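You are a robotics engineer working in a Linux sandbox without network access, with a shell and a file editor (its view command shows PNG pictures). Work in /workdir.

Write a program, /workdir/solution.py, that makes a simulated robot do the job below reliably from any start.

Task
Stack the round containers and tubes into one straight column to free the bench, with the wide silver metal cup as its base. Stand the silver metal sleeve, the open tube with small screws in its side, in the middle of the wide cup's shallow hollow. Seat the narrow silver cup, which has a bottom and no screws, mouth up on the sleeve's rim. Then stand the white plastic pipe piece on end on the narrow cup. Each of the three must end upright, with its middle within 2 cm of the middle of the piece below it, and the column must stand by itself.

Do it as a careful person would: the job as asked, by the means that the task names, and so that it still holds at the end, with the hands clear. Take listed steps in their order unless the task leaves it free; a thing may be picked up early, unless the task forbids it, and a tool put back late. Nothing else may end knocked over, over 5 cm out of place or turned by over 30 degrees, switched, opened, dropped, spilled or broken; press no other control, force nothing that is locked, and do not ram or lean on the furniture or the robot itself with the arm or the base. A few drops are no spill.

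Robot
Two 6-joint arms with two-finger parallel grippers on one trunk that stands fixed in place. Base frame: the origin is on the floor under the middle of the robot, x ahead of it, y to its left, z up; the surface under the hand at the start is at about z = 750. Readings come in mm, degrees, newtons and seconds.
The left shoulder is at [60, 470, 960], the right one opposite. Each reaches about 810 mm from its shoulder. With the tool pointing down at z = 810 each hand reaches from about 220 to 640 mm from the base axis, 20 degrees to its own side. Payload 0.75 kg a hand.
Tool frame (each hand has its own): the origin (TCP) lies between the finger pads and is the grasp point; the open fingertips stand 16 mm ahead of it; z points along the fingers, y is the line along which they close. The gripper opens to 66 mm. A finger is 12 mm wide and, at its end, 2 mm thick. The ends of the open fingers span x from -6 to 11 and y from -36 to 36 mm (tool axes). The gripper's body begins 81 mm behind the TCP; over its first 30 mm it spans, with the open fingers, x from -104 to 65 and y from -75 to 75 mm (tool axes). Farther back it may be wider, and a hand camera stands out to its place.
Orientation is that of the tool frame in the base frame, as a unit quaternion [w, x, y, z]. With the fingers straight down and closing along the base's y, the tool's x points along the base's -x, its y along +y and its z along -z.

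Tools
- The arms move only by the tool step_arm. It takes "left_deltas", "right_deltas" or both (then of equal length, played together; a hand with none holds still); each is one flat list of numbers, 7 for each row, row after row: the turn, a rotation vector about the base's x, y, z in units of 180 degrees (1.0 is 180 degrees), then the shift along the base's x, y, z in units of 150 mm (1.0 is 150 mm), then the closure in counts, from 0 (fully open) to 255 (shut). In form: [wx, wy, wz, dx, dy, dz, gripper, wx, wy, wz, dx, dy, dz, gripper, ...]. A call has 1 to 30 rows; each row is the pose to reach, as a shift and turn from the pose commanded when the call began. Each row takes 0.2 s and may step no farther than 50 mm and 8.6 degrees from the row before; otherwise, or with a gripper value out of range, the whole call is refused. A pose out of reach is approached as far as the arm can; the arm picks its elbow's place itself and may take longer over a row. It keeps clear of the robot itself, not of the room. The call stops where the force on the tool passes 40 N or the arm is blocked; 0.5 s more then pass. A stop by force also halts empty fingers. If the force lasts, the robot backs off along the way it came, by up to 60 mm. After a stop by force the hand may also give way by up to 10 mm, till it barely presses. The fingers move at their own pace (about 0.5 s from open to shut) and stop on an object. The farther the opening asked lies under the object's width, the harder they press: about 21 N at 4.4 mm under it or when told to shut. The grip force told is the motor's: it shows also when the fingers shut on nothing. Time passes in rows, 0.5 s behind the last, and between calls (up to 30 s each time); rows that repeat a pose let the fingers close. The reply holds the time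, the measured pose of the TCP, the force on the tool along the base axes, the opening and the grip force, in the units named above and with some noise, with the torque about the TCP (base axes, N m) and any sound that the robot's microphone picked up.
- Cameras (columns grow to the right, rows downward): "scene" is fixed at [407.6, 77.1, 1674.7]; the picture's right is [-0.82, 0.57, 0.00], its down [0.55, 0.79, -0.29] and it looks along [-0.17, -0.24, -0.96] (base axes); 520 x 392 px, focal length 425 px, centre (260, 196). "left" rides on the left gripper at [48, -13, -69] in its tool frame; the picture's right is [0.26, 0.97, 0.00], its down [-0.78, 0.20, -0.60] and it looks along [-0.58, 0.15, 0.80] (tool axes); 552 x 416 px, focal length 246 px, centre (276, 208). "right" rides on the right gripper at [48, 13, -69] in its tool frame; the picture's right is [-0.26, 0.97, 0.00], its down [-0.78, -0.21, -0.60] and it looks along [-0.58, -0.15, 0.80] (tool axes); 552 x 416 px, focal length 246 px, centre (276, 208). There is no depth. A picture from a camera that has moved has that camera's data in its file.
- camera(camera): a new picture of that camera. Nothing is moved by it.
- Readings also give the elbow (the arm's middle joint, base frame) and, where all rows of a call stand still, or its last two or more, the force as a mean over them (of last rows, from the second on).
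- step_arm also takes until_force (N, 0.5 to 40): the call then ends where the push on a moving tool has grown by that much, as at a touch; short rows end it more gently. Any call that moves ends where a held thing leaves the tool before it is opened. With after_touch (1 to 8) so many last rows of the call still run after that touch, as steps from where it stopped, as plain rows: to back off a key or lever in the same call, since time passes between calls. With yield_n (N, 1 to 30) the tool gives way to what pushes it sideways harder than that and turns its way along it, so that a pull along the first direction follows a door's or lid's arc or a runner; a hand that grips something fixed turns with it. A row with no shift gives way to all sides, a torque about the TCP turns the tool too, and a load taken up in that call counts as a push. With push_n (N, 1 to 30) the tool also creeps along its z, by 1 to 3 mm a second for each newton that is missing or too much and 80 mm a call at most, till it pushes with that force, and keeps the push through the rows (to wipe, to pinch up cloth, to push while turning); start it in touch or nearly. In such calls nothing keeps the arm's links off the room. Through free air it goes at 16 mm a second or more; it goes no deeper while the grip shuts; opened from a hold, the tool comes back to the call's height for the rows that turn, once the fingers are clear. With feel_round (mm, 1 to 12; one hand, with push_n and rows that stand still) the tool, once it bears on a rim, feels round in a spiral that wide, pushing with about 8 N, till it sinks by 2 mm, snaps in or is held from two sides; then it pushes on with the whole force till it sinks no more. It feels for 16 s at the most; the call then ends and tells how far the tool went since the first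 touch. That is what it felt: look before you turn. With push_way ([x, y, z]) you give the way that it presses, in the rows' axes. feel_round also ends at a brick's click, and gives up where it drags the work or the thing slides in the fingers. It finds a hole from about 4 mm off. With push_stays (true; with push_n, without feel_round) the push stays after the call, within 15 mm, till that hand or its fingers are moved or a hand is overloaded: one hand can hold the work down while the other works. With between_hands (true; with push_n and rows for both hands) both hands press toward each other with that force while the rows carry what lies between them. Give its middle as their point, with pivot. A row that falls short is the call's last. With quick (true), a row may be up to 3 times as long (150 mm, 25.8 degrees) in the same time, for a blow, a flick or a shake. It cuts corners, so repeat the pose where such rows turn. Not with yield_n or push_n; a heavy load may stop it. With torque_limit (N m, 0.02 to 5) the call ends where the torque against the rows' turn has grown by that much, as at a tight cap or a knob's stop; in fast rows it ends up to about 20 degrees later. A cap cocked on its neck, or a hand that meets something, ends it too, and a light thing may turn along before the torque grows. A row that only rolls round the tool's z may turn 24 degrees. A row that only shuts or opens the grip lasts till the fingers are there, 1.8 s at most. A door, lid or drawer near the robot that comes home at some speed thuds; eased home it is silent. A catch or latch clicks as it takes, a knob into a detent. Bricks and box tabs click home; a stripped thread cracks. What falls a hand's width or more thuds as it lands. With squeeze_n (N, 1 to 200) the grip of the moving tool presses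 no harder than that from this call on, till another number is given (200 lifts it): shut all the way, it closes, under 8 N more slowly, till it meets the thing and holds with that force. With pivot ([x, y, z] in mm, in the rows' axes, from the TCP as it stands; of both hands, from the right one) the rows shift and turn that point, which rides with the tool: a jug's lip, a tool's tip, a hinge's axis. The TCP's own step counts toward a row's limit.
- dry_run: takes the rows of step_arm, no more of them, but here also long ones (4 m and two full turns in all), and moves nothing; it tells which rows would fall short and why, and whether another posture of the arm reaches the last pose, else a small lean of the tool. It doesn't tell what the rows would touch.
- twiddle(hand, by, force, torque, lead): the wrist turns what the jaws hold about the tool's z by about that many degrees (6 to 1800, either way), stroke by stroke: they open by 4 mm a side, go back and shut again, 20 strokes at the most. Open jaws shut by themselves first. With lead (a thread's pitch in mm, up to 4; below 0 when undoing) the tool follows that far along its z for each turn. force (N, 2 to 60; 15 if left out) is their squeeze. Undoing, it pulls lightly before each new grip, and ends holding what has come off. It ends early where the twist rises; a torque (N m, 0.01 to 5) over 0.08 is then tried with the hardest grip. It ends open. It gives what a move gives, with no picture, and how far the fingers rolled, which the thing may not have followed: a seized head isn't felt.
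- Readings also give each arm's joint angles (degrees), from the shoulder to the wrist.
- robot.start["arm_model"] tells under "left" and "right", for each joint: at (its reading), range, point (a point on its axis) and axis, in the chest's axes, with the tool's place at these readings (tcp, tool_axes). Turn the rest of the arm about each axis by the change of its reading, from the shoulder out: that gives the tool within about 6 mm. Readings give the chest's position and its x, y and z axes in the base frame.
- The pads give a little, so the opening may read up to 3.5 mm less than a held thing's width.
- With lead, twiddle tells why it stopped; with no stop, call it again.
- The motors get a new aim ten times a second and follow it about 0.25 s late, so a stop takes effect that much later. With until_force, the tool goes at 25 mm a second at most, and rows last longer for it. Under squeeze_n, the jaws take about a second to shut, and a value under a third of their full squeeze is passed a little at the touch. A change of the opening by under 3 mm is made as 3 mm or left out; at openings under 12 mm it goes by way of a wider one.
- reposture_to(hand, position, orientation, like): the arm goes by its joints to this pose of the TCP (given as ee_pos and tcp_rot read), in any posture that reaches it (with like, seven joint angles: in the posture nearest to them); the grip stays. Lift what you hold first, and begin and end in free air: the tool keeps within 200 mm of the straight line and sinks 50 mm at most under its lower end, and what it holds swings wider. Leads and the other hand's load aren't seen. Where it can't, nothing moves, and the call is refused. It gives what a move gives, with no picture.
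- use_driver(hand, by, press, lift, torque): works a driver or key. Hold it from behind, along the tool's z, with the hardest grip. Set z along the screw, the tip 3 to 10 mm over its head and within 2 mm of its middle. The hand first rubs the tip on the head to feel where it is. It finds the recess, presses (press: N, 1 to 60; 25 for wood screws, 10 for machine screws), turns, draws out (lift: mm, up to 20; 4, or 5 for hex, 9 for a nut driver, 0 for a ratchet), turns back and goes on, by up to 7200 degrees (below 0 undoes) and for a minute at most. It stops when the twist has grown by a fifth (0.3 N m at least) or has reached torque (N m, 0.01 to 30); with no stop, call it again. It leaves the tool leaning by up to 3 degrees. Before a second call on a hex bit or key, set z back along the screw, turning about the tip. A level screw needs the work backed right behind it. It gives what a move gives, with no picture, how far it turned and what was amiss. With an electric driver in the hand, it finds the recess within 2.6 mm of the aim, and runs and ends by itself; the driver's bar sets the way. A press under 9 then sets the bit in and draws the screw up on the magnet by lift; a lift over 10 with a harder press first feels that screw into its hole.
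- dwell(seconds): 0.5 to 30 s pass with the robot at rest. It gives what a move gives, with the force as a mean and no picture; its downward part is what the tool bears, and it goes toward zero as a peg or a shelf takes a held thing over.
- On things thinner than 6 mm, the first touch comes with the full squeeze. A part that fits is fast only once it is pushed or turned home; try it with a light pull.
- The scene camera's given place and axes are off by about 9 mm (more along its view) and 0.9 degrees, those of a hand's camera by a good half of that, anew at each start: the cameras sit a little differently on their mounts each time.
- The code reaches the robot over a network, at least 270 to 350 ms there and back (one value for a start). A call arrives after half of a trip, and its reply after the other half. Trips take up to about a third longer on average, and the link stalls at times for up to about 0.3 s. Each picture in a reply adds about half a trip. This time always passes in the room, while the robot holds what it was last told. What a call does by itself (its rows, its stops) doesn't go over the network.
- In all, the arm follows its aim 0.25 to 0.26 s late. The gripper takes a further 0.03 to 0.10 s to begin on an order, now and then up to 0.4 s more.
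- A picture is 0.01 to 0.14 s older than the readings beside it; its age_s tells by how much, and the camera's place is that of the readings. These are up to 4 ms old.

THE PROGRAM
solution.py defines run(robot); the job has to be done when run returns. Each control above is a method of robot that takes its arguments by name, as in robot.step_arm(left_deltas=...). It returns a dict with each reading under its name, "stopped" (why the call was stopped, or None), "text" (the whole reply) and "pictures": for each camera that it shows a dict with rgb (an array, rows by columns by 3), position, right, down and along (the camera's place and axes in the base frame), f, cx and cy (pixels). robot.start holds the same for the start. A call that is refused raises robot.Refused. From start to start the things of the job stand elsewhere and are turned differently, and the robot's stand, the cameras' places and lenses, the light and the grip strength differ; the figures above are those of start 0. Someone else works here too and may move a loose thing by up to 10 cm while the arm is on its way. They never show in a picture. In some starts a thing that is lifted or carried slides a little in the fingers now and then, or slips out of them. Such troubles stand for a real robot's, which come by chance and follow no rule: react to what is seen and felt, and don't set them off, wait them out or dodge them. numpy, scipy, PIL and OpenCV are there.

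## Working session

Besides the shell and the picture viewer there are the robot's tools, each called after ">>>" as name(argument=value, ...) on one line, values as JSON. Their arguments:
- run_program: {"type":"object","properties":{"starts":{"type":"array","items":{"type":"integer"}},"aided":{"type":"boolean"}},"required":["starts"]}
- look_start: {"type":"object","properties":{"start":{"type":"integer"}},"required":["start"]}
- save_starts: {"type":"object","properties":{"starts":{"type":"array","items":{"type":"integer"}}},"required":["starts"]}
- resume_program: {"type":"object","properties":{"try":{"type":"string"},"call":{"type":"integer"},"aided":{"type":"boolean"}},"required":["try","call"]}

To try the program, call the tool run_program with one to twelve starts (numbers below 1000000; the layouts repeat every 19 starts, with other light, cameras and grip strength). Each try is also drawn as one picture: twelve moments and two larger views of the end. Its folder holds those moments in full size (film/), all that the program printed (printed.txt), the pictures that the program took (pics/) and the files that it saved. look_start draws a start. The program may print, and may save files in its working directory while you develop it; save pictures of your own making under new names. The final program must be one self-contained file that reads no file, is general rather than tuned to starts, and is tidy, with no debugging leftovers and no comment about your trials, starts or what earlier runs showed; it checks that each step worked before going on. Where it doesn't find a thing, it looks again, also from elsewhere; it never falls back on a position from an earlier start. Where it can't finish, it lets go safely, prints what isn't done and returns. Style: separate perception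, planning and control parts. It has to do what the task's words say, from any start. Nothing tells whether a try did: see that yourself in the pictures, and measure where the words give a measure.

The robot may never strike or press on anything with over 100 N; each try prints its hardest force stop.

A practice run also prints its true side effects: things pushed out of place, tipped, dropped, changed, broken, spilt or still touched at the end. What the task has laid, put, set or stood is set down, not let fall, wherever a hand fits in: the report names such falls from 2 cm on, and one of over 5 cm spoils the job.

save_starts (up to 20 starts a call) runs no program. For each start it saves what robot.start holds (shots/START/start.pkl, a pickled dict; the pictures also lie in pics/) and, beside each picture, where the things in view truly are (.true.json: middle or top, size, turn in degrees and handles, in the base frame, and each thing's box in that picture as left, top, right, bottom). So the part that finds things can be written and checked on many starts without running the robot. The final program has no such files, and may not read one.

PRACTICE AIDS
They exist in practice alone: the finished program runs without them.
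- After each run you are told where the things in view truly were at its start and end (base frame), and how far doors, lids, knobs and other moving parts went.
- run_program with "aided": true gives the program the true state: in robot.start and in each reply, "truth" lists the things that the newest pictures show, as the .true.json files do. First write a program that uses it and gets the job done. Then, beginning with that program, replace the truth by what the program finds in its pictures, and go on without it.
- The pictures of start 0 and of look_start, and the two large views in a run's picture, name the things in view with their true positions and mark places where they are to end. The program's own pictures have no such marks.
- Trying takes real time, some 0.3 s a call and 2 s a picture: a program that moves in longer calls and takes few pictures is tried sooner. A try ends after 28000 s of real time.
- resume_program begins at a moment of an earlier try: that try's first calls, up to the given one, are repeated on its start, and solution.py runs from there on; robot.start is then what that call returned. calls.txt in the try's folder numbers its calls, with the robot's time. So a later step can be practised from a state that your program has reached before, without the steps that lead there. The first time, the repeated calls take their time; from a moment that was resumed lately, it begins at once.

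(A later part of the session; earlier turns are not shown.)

```bash
cd /workdir && export OMP_NUM_THREADS=1 OPENBLAS_NUM_THREADS=1; for s in 3 7; do echo == $s; grep -n "STOPPED\|Looking\|Not done\|stands" runs/018_start$s/log.txt | cut -c1-220 | head -30; done; cat dev/t_force.py; cat dev/t_plan.py; cat dev/x_entry.py
```

```text
== 3
106:   [62] STOPPED stopped in row 3 (left hand): the force on the tool passed its limit at 40 N (the readings are from after the stop); the commanded pose is now the measured one
107:Looking again: the left arm was stopped: stopped in row 3 (left hand): the force on the tool passed its limit at 40 N (the readings are from after the stop); the commanded pose is now the measured one.
120:   [66] STOPPED stopped in row 3 (left hand): the force on the tool passed its limit at 40 N (the readings are from after the stop); the commanded pose is now the measured one
121:Looking again: the left arm was stopped: stopped in row 3 (left hand): the force on the tool passed its limit at 40 N (the readings are from after the stop); the commanded pose is now the measured one.
134:   [70] STOPPED stopped in row 3 (left hand): the force on the tool passed its limit at 40 N (the readings are from after the stop); the commanded pose is now the measured one
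135:Looking again: the left arm was stopped: stopped in row 3 (left hand): the force on the tool passed its limit at 40 N (the readings are from after the stop); the commanded pose is now the measured one.
148:   [74] STOPPED stopped in row 3 (left hand): the force on the tool passed its limit at 40 N (the readings are from after the stop); the commanded pose is now the measured one
149:Looking again: the left arm was stopped: stopped in row 3 (left hand): the force on the tool passed its limit at 40 N (the readings are from after the stop); the commanded pose is now the measured one.
162:   [78] STOPPED stopped in row 4 (left hand): the force on the tool passed its limit at 40 N (the readings are from after the stop); the commanded pose is now the measured one
163:Looking again: the left arm was stopped: stopped in row 4 (left hand): the force on the tool passed its limit at 40 N (the readings are from after the stop); the commanded pose is now the measured one.
176:   [82] STOPPED stopped in row 4 (left hand): the force on the tool passed its limit at 40 N (the readings are from after the stop); the commanded pose is now the measured one
177:Looking again: the left arm was stopped: stopped in row 4 (left hand): the force on the tool passed its limit at 40 N (the readings are from after the stop); the commanded pose is now the measured one.
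190:   [86] STOPPED stopped in row 3 (left hand): the force on the tool passed its limit at 40 N (the readings are from after the stop); the commanded pose is now the measured one
191:Looking again: the left arm was stopped: stopped in row 3 (left hand): the force on the tool passed its limit at 40 N (the readings are from after the stop); the commanded pose is now the measured one.
204:   [90] STOPPED stopped in row 4 (left hand): the force on the tool passed its limit at 40 N (the readings are from after the stop); the commanded pose is now the measured one
205:Looking again: the left arm was stopped: stopped in row 4 (left hand): the force on the tool passed its limit at 40 N (the readings are from after the stop); the commanded pose is now the measured one.
218:   [94] STOPPED stopped in row 4 (left hand): the force on the tool passed its limit at 40 N (the readings are from after the stop); the commanded pose is now the measured one
219:Looking again: the left arm was stopped: stopped in row 4 (left hand): the force on the tool passed its limit at 40 N (the readings are from after the stop); the commanded pose is now the measured one.
232:   [98] STOPPED stopped in row 3 (left hand): the force on the tool passed its limit at 40 N (the readings are from after the stop); the commanded pose is now the measured one
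233:Looking again: the left arm was stopped: stopped in row 3 (left hand): the force on the tool passed its limit at 40 N (the readings are from after the stop); the commanded pose is now the measured one.
246:   [102] STOPPED stopped in row 3 (left hand): the force on the tool passed its limit at 40 N (the readings are from after the stop); the commanded pose is now the measured one
247:Looking again: the left arm was stopped: stopped in row 3 (left hand): the force on the tool passed its limit at 40 N (the readings are from after the stop); the commanded pose is now the measured one.
260:   [106] STOPPED stopped in row 4 (left hand): the force on the tool passed its limit at 40 N (the readings are from after the stop); the commanded pose is now the measured one
261:Looking again: the left arm was stopped: stopped in row 4 (left hand): the force on the tool passed its limit at 40 N (the readings are from after the stop); the commanded pose is now the measured one.
274:   [110] STOPPED stopped in row 4 (left hand): the force on the tool passed its limit at 40 N (the readings are from after the stop); the commanded pose is now the measured one
275:Looking again: the left arm was stopped: stopped in row 4 (left hand): the force on the tool passed its limit at 40 N (the readings are from after the stop); the commanded pose is now the measured one.
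288:   [114] STOPPED stopped in row 3 (left hand): the force on the tool passed its limit at 40 N (the readings are from after the stop); the commanded pose is now the measured one
289:Looking again: the left arm was stopped: stopped in row 3 (left hand): the force on the tool passed its limit at 40 N (the readings are from after the stop); the commanded pose is now the measured one.
302:   [118] STOPPED stopped in row 4 (left hand): the force on the tool passed its limit at 40 N (the readings are from after the stop); the commanded pose is now the measured one
303:Looking again: the left arm was stopped: stopped in row 4 (left hand): the force on the tool passed its limit at 40 N (the readings are from after the stop); the commanded pose is now the measured one.
== 7
27:Looking again: the sleeve is not where it was.
199:Looking again: the pipe piece caught on the rim.
212:   [123] STOPPED stopped in row 3 (left hand): the force on the tool passed its limit at 40 N (the readings are from after the stop); the commanded pose is now the measured one
213:Looking again: the left arm was stopped: stopped in row 3 (left hand): the force on the tool passed its limit at 40 N (the readings are from after the stop); the commanded pose is now the measured one.
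226:   [128] STOPPED stopped in row 3 (left hand): the force on the tool passed its limit at 40 N (the readings are from after the stop); the commanded pose is now the measured one
227:Looking again: the left arm was stopped: stopped in row 3 (left hand): the force on the tool passed its limit at 40 N (the readings are from after the stop); the commanded pose is now the measured one.
240:   [133] STOPPED stopped in row 4 (left hand): the force on the tool passed its limit at 40 N (the readings are from after the stop); the commanded pose is now the measured one
241:Looking again: the left arm was stopped: stopped in row 4 (left hand): the force on the tool passed its limit at 40 N (the readings are from after the stop); the commanded pose is now the measured one.
272:Looking again: the pipe piece caught on the rim.
355:The sleeve stands 1 mm from the middle of the wide cup.
356:The narrow cup stands 11 mm from the middle of the sleeve.
357:The pipe piece stands 1 mm from the middle of the narrow cup.
import pickle,glob,sys,numpy as np
np.set_printoptions(suppress=True,precision=0,linewidth=220)
edges=[0,25,30,35,40,45,50,55,60,70,80,100,130,180]
print(edges)
for f in sorted(glob.glob('/workdir/runs/0'+sys.argv[1]+'*/log.pkl')):
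    L=pickle.load(open(f,'rb')); D={'left':[],'right':[]}
    for n,k,o in L:
        if n!='step_arm': continue
        h='left' if 'left_deltas' in k else 'right'
        D[h].append((o[h+'_joint angles'][3],np.linalg.norm(o[h+'_wrist_force']),bool(o['stopped'] and 'force' in o['stopped'])))
    for h,d in D.items():
        d=np.array(d,float).reshape(-1,3); s=''
        for a,b in zip(edges,edges[1:]):
            m=(d[:,0]>=a)&(d[:,0]<b); s+=('%4.0f%s'%(d[m,1].max(),'!' if d[m,2].any() else ' ') if m.any() else '   . ')
        print(f.split('/')[-2].ljust(12),h[0],s)
exec(open('/workdir/dev/lib.py').read())
import time
def truth(s):
    T={}
    for c in ('scene','left','right'):
        for t in json.load(open(f'/workdir/shots/{s}/pics/000_{c}.true.json'))['things']:
            T[(t['name'],tuple(t['centre']))]=t
    return list(T.values())
def setup(s):
    for s2 in (s,s+19,s+38):
        T=truth(s2)
        if len({t['name'] for t in T}&set(TN))==4: break
    st=pickle.load(open(f'/workdir/shots/{s2}/start.pkl','rb'))
    chest=Pose(orthonormal(st['chest axes']),np.array(st['chest position']))
    E=Estimate({h:Chain(st['arm_model'][h],chest) for h in HANDS})
    for h in HANDS: E.mounts[h]=toolpose(st,h).inverse()@campose(st['pictures'][h])
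    clutter=[Piece(Shape('b',t['size'][2],t['size'][0]/2,0,0,()),np.array(t['centre'])+[0,0,t['size'][2]/2],UP) for t in T if 'brush' in t['name']]
    for t in T:
        if t['name'] in TN: E.put(TN[t['name']],t['centre'],TN[t['name']].height,1)
        if t['name']=='metal sleeve': scr=(t['yaw']+90)*DEG
    return E,clutter,scr
if __name__=='__main__':
  for s in range(19):
    E,clutter,scr=setup(s)
    P=Planner(E); K=Tracker(E); line=f'{s:2d} W{E.piece(WIDE_CUP).top[:2]} '
    t0=time.time()
    for base,sh in zip(COLUMN,COLUMN[1:]):
        seat=K.seat(sh); pc=E.piece(sh)
        g=P.grip(pc,seat,scr if sh is SLEEVE else None)
        if g:
            pk=g.pose(pc); held=g.held(pc); h2=P.placing(g.hand,held,seat)[1]; pl=place_pose(held,seat,h2)
            line+=f'| {g.hand[0]} t{g.tilt/DEG:2.0f} h{g.heading/DEG:4.0f},{h2/DEG:4.0f} c{P.cost:4.1f} s{P.stretch(g.hand,pk):.2f},{P.stretch(g.hand,raised_to(pl,P.carry_level(sh),held.foot)):.3f} {"" if P.lookout(g.hand,E.piece(base).top,130) else "NOLOOK"}'
        else: line+='| FAIL '
        E.put(sh,seat,column_level(sh),1)
    print(line,'%.1fs'%(time.time()-t0),len(list(P.sweep(HANDS,seat))))

def _lead(self, heading):
    load=self.load; arm=load.arm; depth=sinks(PIPE); fw=forward(heading); sd=np.cross(UP,fw)
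    def tr():
        p=_spy.truth['pipe offcut'];c=_spy.truth['narrow metal cup']
        return np.array(p['centre'])-c['centre'],np.array(c['centre']),c['tilt']
    for lean,(ex,ey) in [(l,e) for e in ((0,0),(0,2),(0,-2),(2.5,0),(-2.5,0),(0,3.5),(0,-3.5)) for l in (0,12)][:10]+[(12,(0,3.5)),(12,(0,-3.5))]:
        if lean==0 and (ex or ey): lean=17
        L=lean*DEG; rs=25*np.sin(L)
        try: self.hover(heading, depth+5+rs, 4.0*(lean>0), L)
        except Trouble as t: print('X hover',t); arm.go(arm.pose.shifted(15*UP)); continue
        mouth=self.tracker.seat(PIPE)+depth*UP; off=ex*fw+ey*sd; c0=tr()[1]
        path=((0.6*rs,3.0,1.0),(-0.2*rs,-1.0,1.0),(-rs,-1.5,0.9),(-rs-8,-1.0,0.0)) if lean else ((-4,0,0),(-10,0,0))
        out=[]; ok=True
        if ex or ey: arm.settle(place_pose(load.in_tool,mouth+off+(5+rs)*UP+4*fw,heading,L),0.7,1.5,3)
        for height,ahead,share in path:
            arm.go(place_pose(load.in_tool,mouth+off+height*UP+ahead*fw,heading,share*L),speed=15.0)
            f=load.piece.foot-mouth; out.append('%.0f,%.0f,%.0f'%(f@fw-ahead-ex,f@sd-ey,f[2]-height))
            if f[2]>height+4: ok=False; break
        a0=load.in_tool.axis
        try: self.look_at_load()
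        except Trouble as t: print('X',t)
        d,c,tilt=tr()
        print('X',lean,(ex,ey),'IN' if ok else 'no',' '.join(out),'dz',d[2]-63.5,'cup %.0f,%.0f'%((c-c0)@fw,(c-c0)@sd),tilt,'piv %.0f'%(angle_between(a0,load.in_tool.axis)/DEG))
        if ok:
            s=self.estimate.piece(SLEEVE).top; arm.go(place_pose(load.in_tool,np.r_[s[:2],mouth[2]-12],heading),speed=15.)
            self.estimate.put(NARROW_CUP,load.piece.foot,150.,2)
        else: self.estimate.put(NARROW_CUP,mouth,150.,3)
        arm.go(raised_to(arm.pose,mouth[2]+12,load.in_tool.foot),speed=25.)
    _lead0(self,heading)
_lead0=Job.lead_in; Job.lead_in=_lead
```

```bash
cd /workdir && export OMP_NUM_THREADS=1 OPENBLAS_NUM_THREADS=1; python dev/t_force.py 1; python dev/t_plan.py; sed -n 170,275p runs/018_start7/log.txt | cut -c1-200
```

```text
[0, 25, 30, 35, 40, 45, 50, 55, 60, 70, 80, 100, 130, 180]
010_start4   l    .    .    .    .    .    .    .    .    .   23    .   12    . 
010_start4   r    .    .    .    .    .   30    .   26   24    7   16   14   13 
011_start0   l    .    .    .    .   30    .    .    9   24    .   19   20    . 
011_start0   r    .    .    .    .    .    .    .    .    .    .    .   13    . 
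011_start4   l    .    .    .    .    .    .    .    .   20   17   18   18    . 
011_start4   r    .    .    .    .    .    .    .    .    .    .    .   11    . 
012_start4   l    .    .    .    .    .    .    .    .    .   21   17    .    . 
012_start4   r    .    .    .    .    .    .    .    .    .    .    .   11    . 
013_start4   l    .    .    .    .    .    .    .    .    .    .   18    .    . 
013_start4   r    .    .    .    .    .    .    .    .    .    .    .   11    . 
014_start4   l    .    .    .    .    .    .    .    .   21   21   19   22    . 
014_start4   r    .    .    .    .    .    .    .    .    .    .    .   10    . 
015_start4   l    .    .    .    .   28   30    .    .   24    .    .    .    . 
015_start4   r    .    .    .    .    .    .    .    .    .    .    .   10    . 
017_start0   l   31   33   34   34    .    4   29   30   30   26   23   14    . 
017_start0   r    .    .    .    .    .    .    .    .    .    .   21   15   15 
017_start1   l    .    .    .    .   32   28   31   33   26   24   23   15    . 
017_start1   r    .    .    .    .    .    .    .   25   23   23    .   15    . 
017_start2   l    .   30   33   32   31   32   29   28   28   26   23   13    . 
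017_start2   r    .    .    .    .   36   36    .   31   26    .    .   16   12 
017_start9   l    .    .    .    .    .   30   31   26   23    .    .   14    . 
017_start9   r    .    .    .    .   35   34   33   31   28   25   24   19    . 
018_start0   l    .    .    .    .    .    .   30    .   26    .    9   17    . 
018_start0   r    .    .    .    .    .    .    .   24    9   23   21   19   13 
018_start3   l    .    .   40   39!  35!   .    .   24    .    .    .   18    . 
018_start3   r    .    .    .    .    .    .    .    .   30   10    .   15    . 
018_start4   l    .    .    .    .    .   27    .    .   23   25   21   14    . 
018_start4   r    .    .    .    .    .    .    .    .    .   21   20   12    . 
018_start5   l    .    .    .    .    .   29   33   29   27   23   23   11    . 
018_start5   r    .    .    .    .    .    .    .   23   22    .   20   18    . 
018_start6   l    .    .    .    7   31   30   31   30   29   21    .   13    . 
018_start6   r    .    .    .    .    .    .    .   30   29   25   13   16    . 
018_start7   l    .    .   37!  37!  28   37   30   31   23   26   24   18    . 
018_start7   r    .    .    .    .    .    .    .    .   21   17   20   16    . 
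 0 W[314. -79.] | r t10 h   8,  47 c 0.5 s0.51,0.752 | l t25 h  -6, -55 c 1.3 s0.64,0.890 | l t30 h -42, -55 c 1.6 s0.83,0.900  0.9s 17
 1 W[401. -62.] | r t15 h  60,  40 c 1.0 s0.56,0.827 | l t30 h -69, -57 c 2.2 s0.72,0.902 | r t30 h  65,  30 c 2.1 s0.90,0.797  0.8s 17
 2 W[471.  69.] | r t40 h  79,  53 c 5.5 s0.51,0.919 | l t15 h -29, -44 c 0.3 s0.67,0.898 | l t25 h -38, -34 c 0.8 s0.70,0.882  1.1s 17
 3 W[422. -20.] | r t20 h  88,  41 c 1.4 s0.54,0.870 | l t25 h -78, -54 c 1.7 s0.60,0.895 | l t30 h -17, -44 c 2.2 s0.66,0.907  0.9s 17
 4 W[289. -33.] | r t10 h  34,  52 c 0.5 s0.55,0.795 | l t15 h -34, -56 c 0.4 s0.64,0.866 | l t20 h -40, -56 c 0.5 s0.81,0.879  0.5s 17
 5 W[ 327. -122.] | r t15 h  34,  42 c 0.2 s0.65,0.680 | l t35 h -20, -66 c 2.8 s0.79,0.903 | r t10 h  37,  42 c 0.8 s0.89,0.768  0.8s 17
 6 W[480. -50.] | r t20 h  28,  45 c 0.3 s0.71,0.895 | l t40 h-104, -51 c 8.6 s0.88,0.907 | r t30 h  58,  25 c 1.9 s0.90,0.891  1.1s 17
 7 W[336. -51.] | r t10 h  38,  47 c 0.5 s0.60,0.808 | l t20 h -52, -52 c 0.7 s0.73,0.895 | l t25 h -11, -62 c 1.6 s0.56,0.904  0.6s 17
 8 W[249. -40.] | l t25 h -69, -60 c 1.4 s0.89,0.788 | l t15 h -34, -60 c 0.4 s0.69,0.852 | l t15 h -40, -60 c 0.4 s0.83,0.895  0.7s 17
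 9 W[497. -16.] | r t30 h  77,  46 c 2.2 s0.65,0.895 | l t35 h  -9, -48 c 3.3 s0.55,0.910 | r t35 h  22,  36 c 3.7 s0.73,0.910  1.5s 17
10 W[454.  35.] | r t35 h  -7,  42 c 2.6 s0.44,0.888 | l t20 h -24, -38 c 0.8 s0.58,0.890 | l t25 h -51, -48 c 0.9 s0.83,0.899  0.9s 17
11 W[490. -73.] | r t20 h  20,  33 c 0.3 s0.69,0.883 | r t30 h  57,  33 c 1.5 s0.89,0.831 | r t25 h  19,  43 c 1.0 s0.67,0.897  0.6s 17
12 W[336. -17.] | r t15 h  75,  49 c 1.2 s0.61,0.824 | l t20 h -47, -50 c 0.6 s0.89,0.848 | l t20 h -61, -50 c 0.6 s0.67,0.890  0.7s 17
13 W[ 382. -120.] | r t10 h  36,  37 c 0.5 s0.50,0.767 | r t30 h  36,  27 c 3.2 s0.90,0.666 | r t20 h  19,  37 c 1.2 s0.84,0.764  1.0s 17
14 W[340. -55.] | r t15 h  60,  46 c 1.0 s0.77,0.777 | l t20 h -30, -62 c 1.0 s0.66,0.902 | l t25 h -36, -62 c 1.5 s0.75,0.912  0.6s 17
15 W[447. -95.] | r t10 h  48,  34 c 0.5 s0.52,0.867 | l t45 h -74, -56 c 6.0 s0.75,0.909 | r t20 h  53,  34 c 0.4 s0.86,0.858  0.8s 17
16 W[456. -99.] | r t15 h  50,  33 c 0.3 s0.62,0.844 | l t45 h -90, -55 c 8.8 s0.60,0.923 | l t50 h  -8, -35 c11.9 s0.42,0.946  1.0s 17
17 W[447. -27.] | r t20 h   4,  39 c 1.3 s0.71,0.887 | l t30 h-103, -52 c 4.1 s0.86,0.899 | l t40 h -15, -32 c 3.9 s0.56,0.894  1.3s 17
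18 W[300. -28.] | r t15 h  44,  51 c 0.4 s0.59,0.781 | l t15 h -17, -54 c 0.8 s0.52,0.866 | l t20 h -41, -54 c 0.5 s0.65,0.879  0.6s 17
   [106] fit pipe piece d=81 slack 1.5 top [314.77 159.08 851.01] shift [-0.44  0.45 -0.03] axis [ 0.33  0.2  57.29] m0.70 b0.77 seen0.78
   [106] fit pipe piece d=81 slack 1.5 top [314.75 159.08 851.03] shift [ 0.24  0.19 -0.02] axis [ 0.32  0.2  57.29] m0.70 b0.77 seen0.78
   [106] fit pipe piece d=83 slack 1.5 top [316.61 158.65 850.53] shift [1.3  0.07 0.17] axis [ 1.76 -0.11 57.27] m0.16 b0.61 seen0.79
   [106] fit pipe piece d=79 slack 1.5 top [313.68 159.89 851.69] shift [ 1.37  0.14 -2.29] axis [-0.49  1.02 57.28] m0.56 b0.65 seen0.76
   [106] fit pipe piece d=84 slack 1.5 top [318.44 157.18 851.42] shift [ 0.22 -0.3  -0.51] axis [ 3.64 -1.33 57.16] m0.18 b0.58 seen0.82
   [108] fit pipe piece d=81 slack 1.5 top [386.56  -3.46 990.47] shift [ 0.03 -0.22 -0.24] axis [ 0.23 -0.22 57.29] m0.73 b0.52 seen0.79
   [108] fit pipe piece d=81 slack 1.5 top [386.56  -3.46 990.47] shift [ 0.03 -0.22 -0.24] axis [ 0.23 -0.22 57.29] m0.73 b0.52 seen0.79
   [108] fit pipe piece d=81 slack 1.5 top [386.89  -3.56 990.65] shift [ 0.41 -0.4  -0.72] axis [-1.04  0.37 57.29] m0.76 b0.43 seen0.79
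   [108] fit pipe piece d=81 slack 1.5 top [386.3   -3.12 990.71] shift [-0.28  0.22  0.67] axis [ 0.52 -0.6  57.29] m0.71 b0.47 seen0.78
   [108] fit pipe piece d=89 slack 1.5 top [390.01  -9.19 985.75] shift [-0.36  0.98  0.61] axis [-2.44  5.02 57.02] m0.48 b0.27 seen0.85
   [108] fit narrow cup d=164 slack 4.1 top [343.72 -48.47 898.97] shift [0.45 0.5  0.05] axis [ 0.08 -0.05 57.3 ] m0.99 b0.83 seen1.00
      absorb narrow cup True [0.45 0.5  0.05] [0.05 0.08] chi2 0.2 -> [343.23 -48.89 898.92]
   [110] settle l err [-0.87 -1.49 -2.26] lead [ 1. -1.  1. -1. -1.  1.]
   [111] settle l err [-1.7   0.09 -1.16] lead [-1. -1.  1.  1.  1. -1.]
   [112] settle l err [-0.06  0.42 -0.36] lead [-1.    0.76 -1.    1.    1.   -1.  ]
   [113] fit pipe piece d=81 slack 1.5 top [336.17 -35.35 982.82] shift [-0.04  0.09  0.04] axis [-6.99 13.08 55.34] m0.95 b0.72 seen0.78
   [113] fit pipe piece d=81 slack 1.5 top [336.16 -35.33 982.83] shift [-0.4   0.75 -0.14] axis [-7.   13.09 55.34] m0.94 b0.71 seen0.78
   [113] fit pipe piece d=81 slack 1.5 top [336.02 -35.14 983.01] shift [-0.07  0.07 -0.38] axis [-7.05 13.27 55.29] m0.90 b0.69 seen0.78
   [113] fit pipe piece d=83 slack 1.5 top [337.44 -37.46 983.24] shift [ 0.15 -0.05 -0.22] axis [-5.93 11.33 55.85] m0.19 b0.64 seen0.79
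   [113] fit pipe piece d=85 slack 1.5 top [338.05 -40.19 983.68] shift [-0.86  0.17  0.78] axis [-5.39  9.03 56.32] m0.23 b0.56 seen0.82
   [113] fit narrow cup d=141 slack 4.0 top [343.51 -49.77 899.89] shift [ 0.28 -0.88  0.97] axis [ 0.06  0.28 57.3 ] m0.99 b0.84 seen0.50
      absorb narrow cup True [ 0.28 -0.88  0.97] [-0.28  0.06] chi2 1.4 -> [342.99 -48.75 898.85]
   [113] settle l err [ 0.16  0.64 -1.02] lead [-1.    0.76 -1.    1.    1.   -1.  ]
   entry 3.882285676537811 [ 1.81 -2.48  5.27]
   entry -1.2940952255126037 [ 0.16 -0.27 -0.74]
   entry -6.4704761275630185 [-1.34  1.33 -4.96]
   [117] TRUTH moved metal sleeve [337.0, -49.0, 817.0] [339.0, -52.0, 819.0] tilt 6
   [117] TRUTH moved narrow metal cup [335.0, -46.0, 874.0] [341.0, -53.0, 877.0] tilt 6
   entry -14.470476127563018 [ 1.94 -1.51 -4.27]
Looking again: the pipe piece caught on the rim.
   [119] fit pipe piece d=80 slack 1.5 top [342.32 -47.31 990.9 ] shift [-0.28  0.82  0.67] axis [-0.17 -0.12 57.3 ] m0.26 b0.31 seen0.76
   [119] fit pipe piece d=80 slack 1.5 top [341.71 -46.92 990.22] shift [-0.4   0.3   0.27] axis [-3.86  4.9  56.96] m0.82 b0.71 seen0.78
   [119] fit pipe piece d=78 slack 1.5 top [341.29 -45.32 990.67] shift [-0.06  0.51  0.07] axis [-3.99  6.28 56.81] m0.53 b0.54 seen0.79
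   [119] fit pipe piece d=82 slack 1.5 top [343.83 -49.02 989.81] shift [ 0.95 -0.4  -0.24] axis [-2.21  3.21 57.16] m0.31 b0.64 seen0.79
   [119] fit pipe piece d=77 slack 1.5 top [340.33 -44.04 990.73] shift [-0.62  1.05  0.99] axis [-4.93  8.01 56.52] m0.41 b0.44 seen0.81
   [121] fit pipe piece d=80 slack 1.5 top [387.26  -3.29 983.4 ] shift [ 0.06 -0.11 -0.15] axis [ 0.43 -0.27 57.29] m0.80 b0.58 seen0.78
   [121] fit pipe piece d=80 slack 1.5 top [387.26  -3.29 983.4 ] shift [ 0.06 -0.11 -0.15] axis [ 0.43 -0.27 57.29] m0.80 b0.58 seen0.78
   [121] fit pipe piece d=80 slack 1.5 top [387.29  -3.35 983.35] shift [-0.21  0.39 -0.06] axis [ 0.43 -0.11 57.29] m0.81 b0.56 seen0.78
   [121] fit pipe piece d=82 slack 1.5 top [388.82  -5.12 982.66] shift [ 0.85 -0.53  0.5 ] axis [ 1.72 -1.74 57.24] m0.30 b0.55 seen0.79
   [121] fit pipe piece d=81 slack 1.5 top [388.05  -4.19 982.56] shift [-0.1   0.76  0.8 ] axis [-1.12  1.06 57.28] m0.83 b0.38 seen0.79
   [121] fit narrow cup d=164 slack 8.1 top [347.17 -52.   898.43] shift [ 4.18 -3.25 -0.42] axis [-0.08  0.05 57.3 ] m0.99 b0.82 seen1.00
      absorb narrow cup True [ 4.18 -3.25 -0.42] [-0.05 -0.08] chi2 2.8 -> [346.67 -51.68 898.9 ]
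   [123] STOPPED stopped in row 3 (left hand): the force on the tool passed its limit at 40 N (the readings are from after the stop); the commanded pose is now the measured one
Looking again: the left arm was stopped: stopped in row 3 (left hand): the force on the tool passed its limit at 40 N (the readings are from after the stop); the commanded pose is now the measured one
   [124] fit pipe piece d=80 slack 1.5 top [346.11 -50.2  995.16] shift [-0.03  0.04  0.04] axis [-0.53  0.5  57.29] m0.76 b0.69 seen0.78
   [124] fit pipe piece d=80 slack 1.5 top [346.11 -50.2  995.16] shift [-0.03  0.04  0.04] axis [-0.53  0.5  57.29] m0.76 b0.69 seen0.78
   [124] fit pipe piece d=80 slack 1.5 top [346.39 -50.4  994.98] shift [ 0.32 -0.26 -0.76] axis [-1.39  0.71 57.27] m0.80 b0.50 seen0.78
   [124] fit pipe piece d=83 slack 1.5 top [346.87 -52.59 992.91] shift [-0.42 -0.24  0.64] axis [-0.14 -1.09 57.29] m0.25 b0.48 seen0.82
   [124] fit pipe piece d=88 slack 1.5 top [349.2  -55.4  989.27] shift [-0.37  1.16  0.58] axis [-4.76  7.11 56.65] m0.43 b0.26 seen0.85
   [126] fit pipe piece d=80 slack 1.5 top [390.05  -6.01 979.4 ] shift [-0.01  0.    0.04] axis [ 0.28 -0.71 57.29] m0.80 b0.52 seen0.79
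   [126] fit pipe piece d=80 slack 1.5 top [390.05  -6.01 979.4 ] shift [-0.01  0.    0.04] axis [ 0.28 -0.71 57.29] m0.80 b0.52 seen0.79
   [126] fit pipe piece d=80 slack 1.5 top [390.54  -6.38 979.11] shift [ 0.16  0.19 -0.11] axis [-1.08 -0.05 57.29] m0.82 b0.40 seen0.79
   [126] fit pipe piece d=79 slack 1.5 top [389.66  -5.65 979.7 ] shift [-0.1  -0.19  0.21] axis [ 1.31 -1.35 57.27] m0.75 b0.41 seen0.78
   [126] fit pipe piece d=88 slack 1.5 top [392.97 -10.77 973.73] shift [-0.14  0.71  0.24] axis [-4.02  5.34 56.9 ] m0.41 b0.29 seen0.85
   [126] fit narrow cup d=158 slack 4.0 top [346.11 -51.75 898.36] shift [-0.56 -0.07 -0.53] axis [ 0.14 -0.03 57.3 ] m0.99 b0.80 seen1.00
      absorb narrow cup True [-0.56 -0.07 -0.53] [0.03 0.14] chi2 0.5 -> [346.66 -51.7  898.91]
   [128] STOPPED stopped in row 3 (left hand): the force on the tool passed its limit at 40 N (the readings are from after the stop); the commanded pose is now the measured one
Looking again: the left arm was stopped: stopped in row 3 (left hand): the force on the tool passed its limit at 40 N (the readings are from after the stop); the commanded pose is now the measured one
   [129] fit pipe piece d=80 slack 1.5 top [347.2  -51.2  994.33] shift [ 0.01  0.01 -0.01] axis [-0.1  -0.09 57.3 ] m0.78 b0.70 seen0.78
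   [129] fit pipe piece d=80 slack 1.5 top [347.2  -51.2  994.33] shift [ 0.01  0.01 -0.01] axis [-0.1  -0.09 57.3 ] m0.78 b0.70 seen0.78
   [129] fit pipe piece d=81 slack 1.5 top [348.4  -52.49 993.8 ] shift [0.43 0.13 0.83] axis [ 0.83 -1.12 57.28] m0.33 b0.66 seen0.79
   [129] fit pipe piece d=80 slack 1.5 top [347.51 -51.42 994.08] shift [ 0.37 -0.31 -0.88] axis [-0.93  0.03 57.29] m0.80 b0.53 seen0.78
   [129] fit pipe piece d=88 slack 1.5 top [350.09 -56.21 988.55] shift [-0.53  1.2  -0.02] axis [-3.86  6.71 56.77] m0.46 b0.23 seen0.86
   [131] fit pipe piece d=80 slack 1.5 top [390.01  -4.09 981.08] shift [-0.01  0.06 -0.04] axis [ 0.43 -0.63 57.29] m0.81 b0.48 seen0.78
   [131] fit pipe piece d=80 slack 1.5 top [390.01  -4.09 981.08] shift [-0.01  0.06 -0.04] axis [ 0.43 -0.63 57.29] m0.81 b0.48 seen0.78
   [131] fit pipe piece d=80 slack 1.5 top [390.42  -4.4  980.85] shift [0.1  0.3  0.63] axis [-0.88 -0.13 57.29] m0.82 b0.40 seen0.78
   [131] fit pipe piece d=79 slack 1.5 top [389.69  -3.73 981.41] shift [-0.03 -0.14  0.16] axis [ 0.96 -1.37 57.27] m0.79 b0.42 seen0.78
   [131] fit pipe piece d=81 slack 1.5 top [391.25  -5.69 980.86] shift [-0.31  1.27  1.05] axis [ 2.19 -3.7  57.13] m0.31 b0.46 seen0.79
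   [131] fit narrow cup d=161 slack 4.0 top [346.69 -51.79 898.87] shift [ 0.03 -0.09 -0.04] axis [ 0.12  0.08 57.3 ] m0.99 b0.79 seen1.00
      absorb narrow cup True [ 0.03 -0.09 -0.04] [-0.08  0.12] chi2 0.1 -> [346.7  -51.7  898.92]
   [133] STOPPED stopped in row 4 (left hand): the force on the tool passed its limit at 40 N (the readings are from after the stop); the commanded pose is now the measured one
Looking again: the left arm was stopped: stopped in row 4 (left hand): the force on the tool passed its limit at 40 N (the readings are from after the stop); the commanded pose is now the measured one
   [134] fit pipe piece d=80 slack 1.5 top [346.35 -50.9  992.  ] shift [-0.03  0.07 -0.  ] axis [-0.27  0.16 57.29] m0.82 b0.68 seen0.78
   [134] fit pipe piece d=80 slack 1.5 top [346.35 -50.9  992.  ] shift [-0.03  0.07 -0.  ] axis [-0.27  0.16 57.29] m0.82 b0.68 seen0.78
   [134] fit pipe piece d=81 slack 1.5 top [346.87 -51.89 991.53] shift [ 0.43 -0.82  0.15] axis [ 0.11 -0.6  57.29] m0.28 b0.58 seen0.79
   [134] fit pipe piece d=80 slack 1.5 top [346.45 -50.96 991.95] shift [ 0.13 -0.09 -0.67] axis [-0.62  0.28 57.29] m0.83 b0.46 seen0.78
   [134] fit pipe piece d=89 slack 1.5 top [349.95 -57.56 985.71] shift [-0.25  0.31  0.94] axis [-4.11  5.74 56.86] m0.47 b0.24 seen0.88
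   [136] fit pipe piece d=80 slack 1.5 top [388.77  -7.11 981.11] shift [ 0.01 -0.03 -0.  ] axis [ 0.67 -0.59 57.29] m0.78 b0.56 seen0.78
   [136] fit pipe piece d=80 slack 1.5 top [388.77  -7.11 981.11] shift [ 0.01 -0.03 -0.  ] axis [ 0.67 -0.59 57.29] m0.78 b0.56 seen0.78
   [136] fit pipe piece d=80 slack 1.5 top [388.78  -7.13 981.1 ] shift [-0.29  0.51  0.13] axis [ 0.67 -0.5  57.29] m0.77 b0.56 seen0.78
   [136] fit pipe piece d=79 slack 1.5 top [388.46  -6.71 981.51] shift [ 0.01 -0.18  0.26] axis [ 0.86 -1.47 57.27] m0.77 b0.54 seen0.78
   [136] fit pipe piece d=81 slack 1.5 top [389.68  -8.14 980.09] shift [-0.05  0.7   0.78] axis [-0.94  0.86 57.28] m0.80 b0.37 seen0.79
   [136] fit narrow cup d=159 slack 4.0 top [346.69 -51.86 898.73] shift [-0.01 -0.17 -0.19] axis [-0.03  0.09 57.3 ] m0.99 b0.82 seen1.00
      absorb narrow cup True [-0.01 -0.17 -0.19] [-0.09 -0.03] chi2 0.1 -> [346.69 -51.67 898.92]
   [138] settle l err [-2.07 -0.34 -0.62] lead [ 1. -1.  1.  1. -1. -1.]
   [139] settle l err [-0.97  0.02  0.05] lead [-1.    0.85 -1.    1.    1.   -1.  ]
   [140] fit pipe piece d=79 slack 1.5 top [338.64 -38.53 983.17] shift [-0.09  0.19  0.11] axis [-7.02 13.14 55.32] m0.82 b0.71 seen0.78
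   [140] fit pipe piece d=79 slack 1.5 top [338.64 -38.53 983.17] shift [-0.09  0.19  0.11] axis [-7.02 13.14 55.32] m0.82 b0.71 seen0.78
   [140] fit pipe piece d=80 slack 1.5 top [338.9  -38.91 983.  ] shift [ 0.2  -0.25  0.09] axis [-7.15 13.84 55.14] m0.83 b0.52 seen0.79
   [140] fit pipe piece d=82 slack 1.5 top [340.4  -40.89 983.2 ] shift [ 0.59 -0.2  -0.61] axis [-5.71 11.29 55.88] m0.31 b0.61 seen0.79
   [140] fit pipe piece d=84 slack 1.5 top [341.25 -42.1  983.09] shift [ 0.18  0.91 -0.  ] axis [-5.14 10.42 56.11] m0.31 b0.54 seen0.81
   [140] fit narrow cup d=146 slack 4.0 top [346.83 -52.35 899.27] shift [ 0.15 -0.67  0.34] axis [ 0.24 -0.06 57.3 ] m1.00 b0.80 seen0.49
      absorb narrow cup True [ 0.15 -0.67  0.34] [0.06 0.24] chi2 0.7 -> [346.56 -51.65 898.89]
   [140] settle l err [-0.73  0.08 -0.17] lead [-1.    0.85 -1.    1.    1.   -1.  ]
   [141] settle l err [1.18 1.03 0.45] lead [-0.59  1.   -1.   -1.    0.96 -0.35]
   [142] settle l err [-0.16 -0.24  0.19] lead [ 1.    1.   -1.    1.    0.89 -1.  ]
   entry 3.882285676537811 [ 2.13 -3.18  3.43]
   entry -1.2940952255126037 [-0.04  1.46  1.43]
   entry -6.4704761275630185 [-0.74  2.49 -5.52]
   [146] TRUTH moved metal sleeve [337.0, -50.0, 817.0] [339.0, -53.0, 819.0] tilt 6
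   [146] TRUTH moved narrow metal cup [340.0, -49.0, 874.0] [345.0, -58.0, 876.0] tilt 6
   entry -14.470476127563018 [ 3.06 -3.12 -4.45]
Looking again: the pipe piece caught on the rim.
   [147] TRUTH moved metal sleeve [339.0, -53.0, 819.0] [337.0, -50.0, 817.0] tilt 0
   [148] fit pipe piece d=80 slack 1.5 top [348.36 -53.09 981.22] shift [ 0.62 -0.31 -0.  ] axis [-0.27  0.67 57.29] m0.35 b0.60 seen0.78
   [148] fit pipe piece d=78 slack 1.5 top [346.89 -51.54 981.14] shift [ 0.04 -0.36 -0.42] axis [-3.13  4.29 57.05] m0.80 b0.67 seen0.81
```

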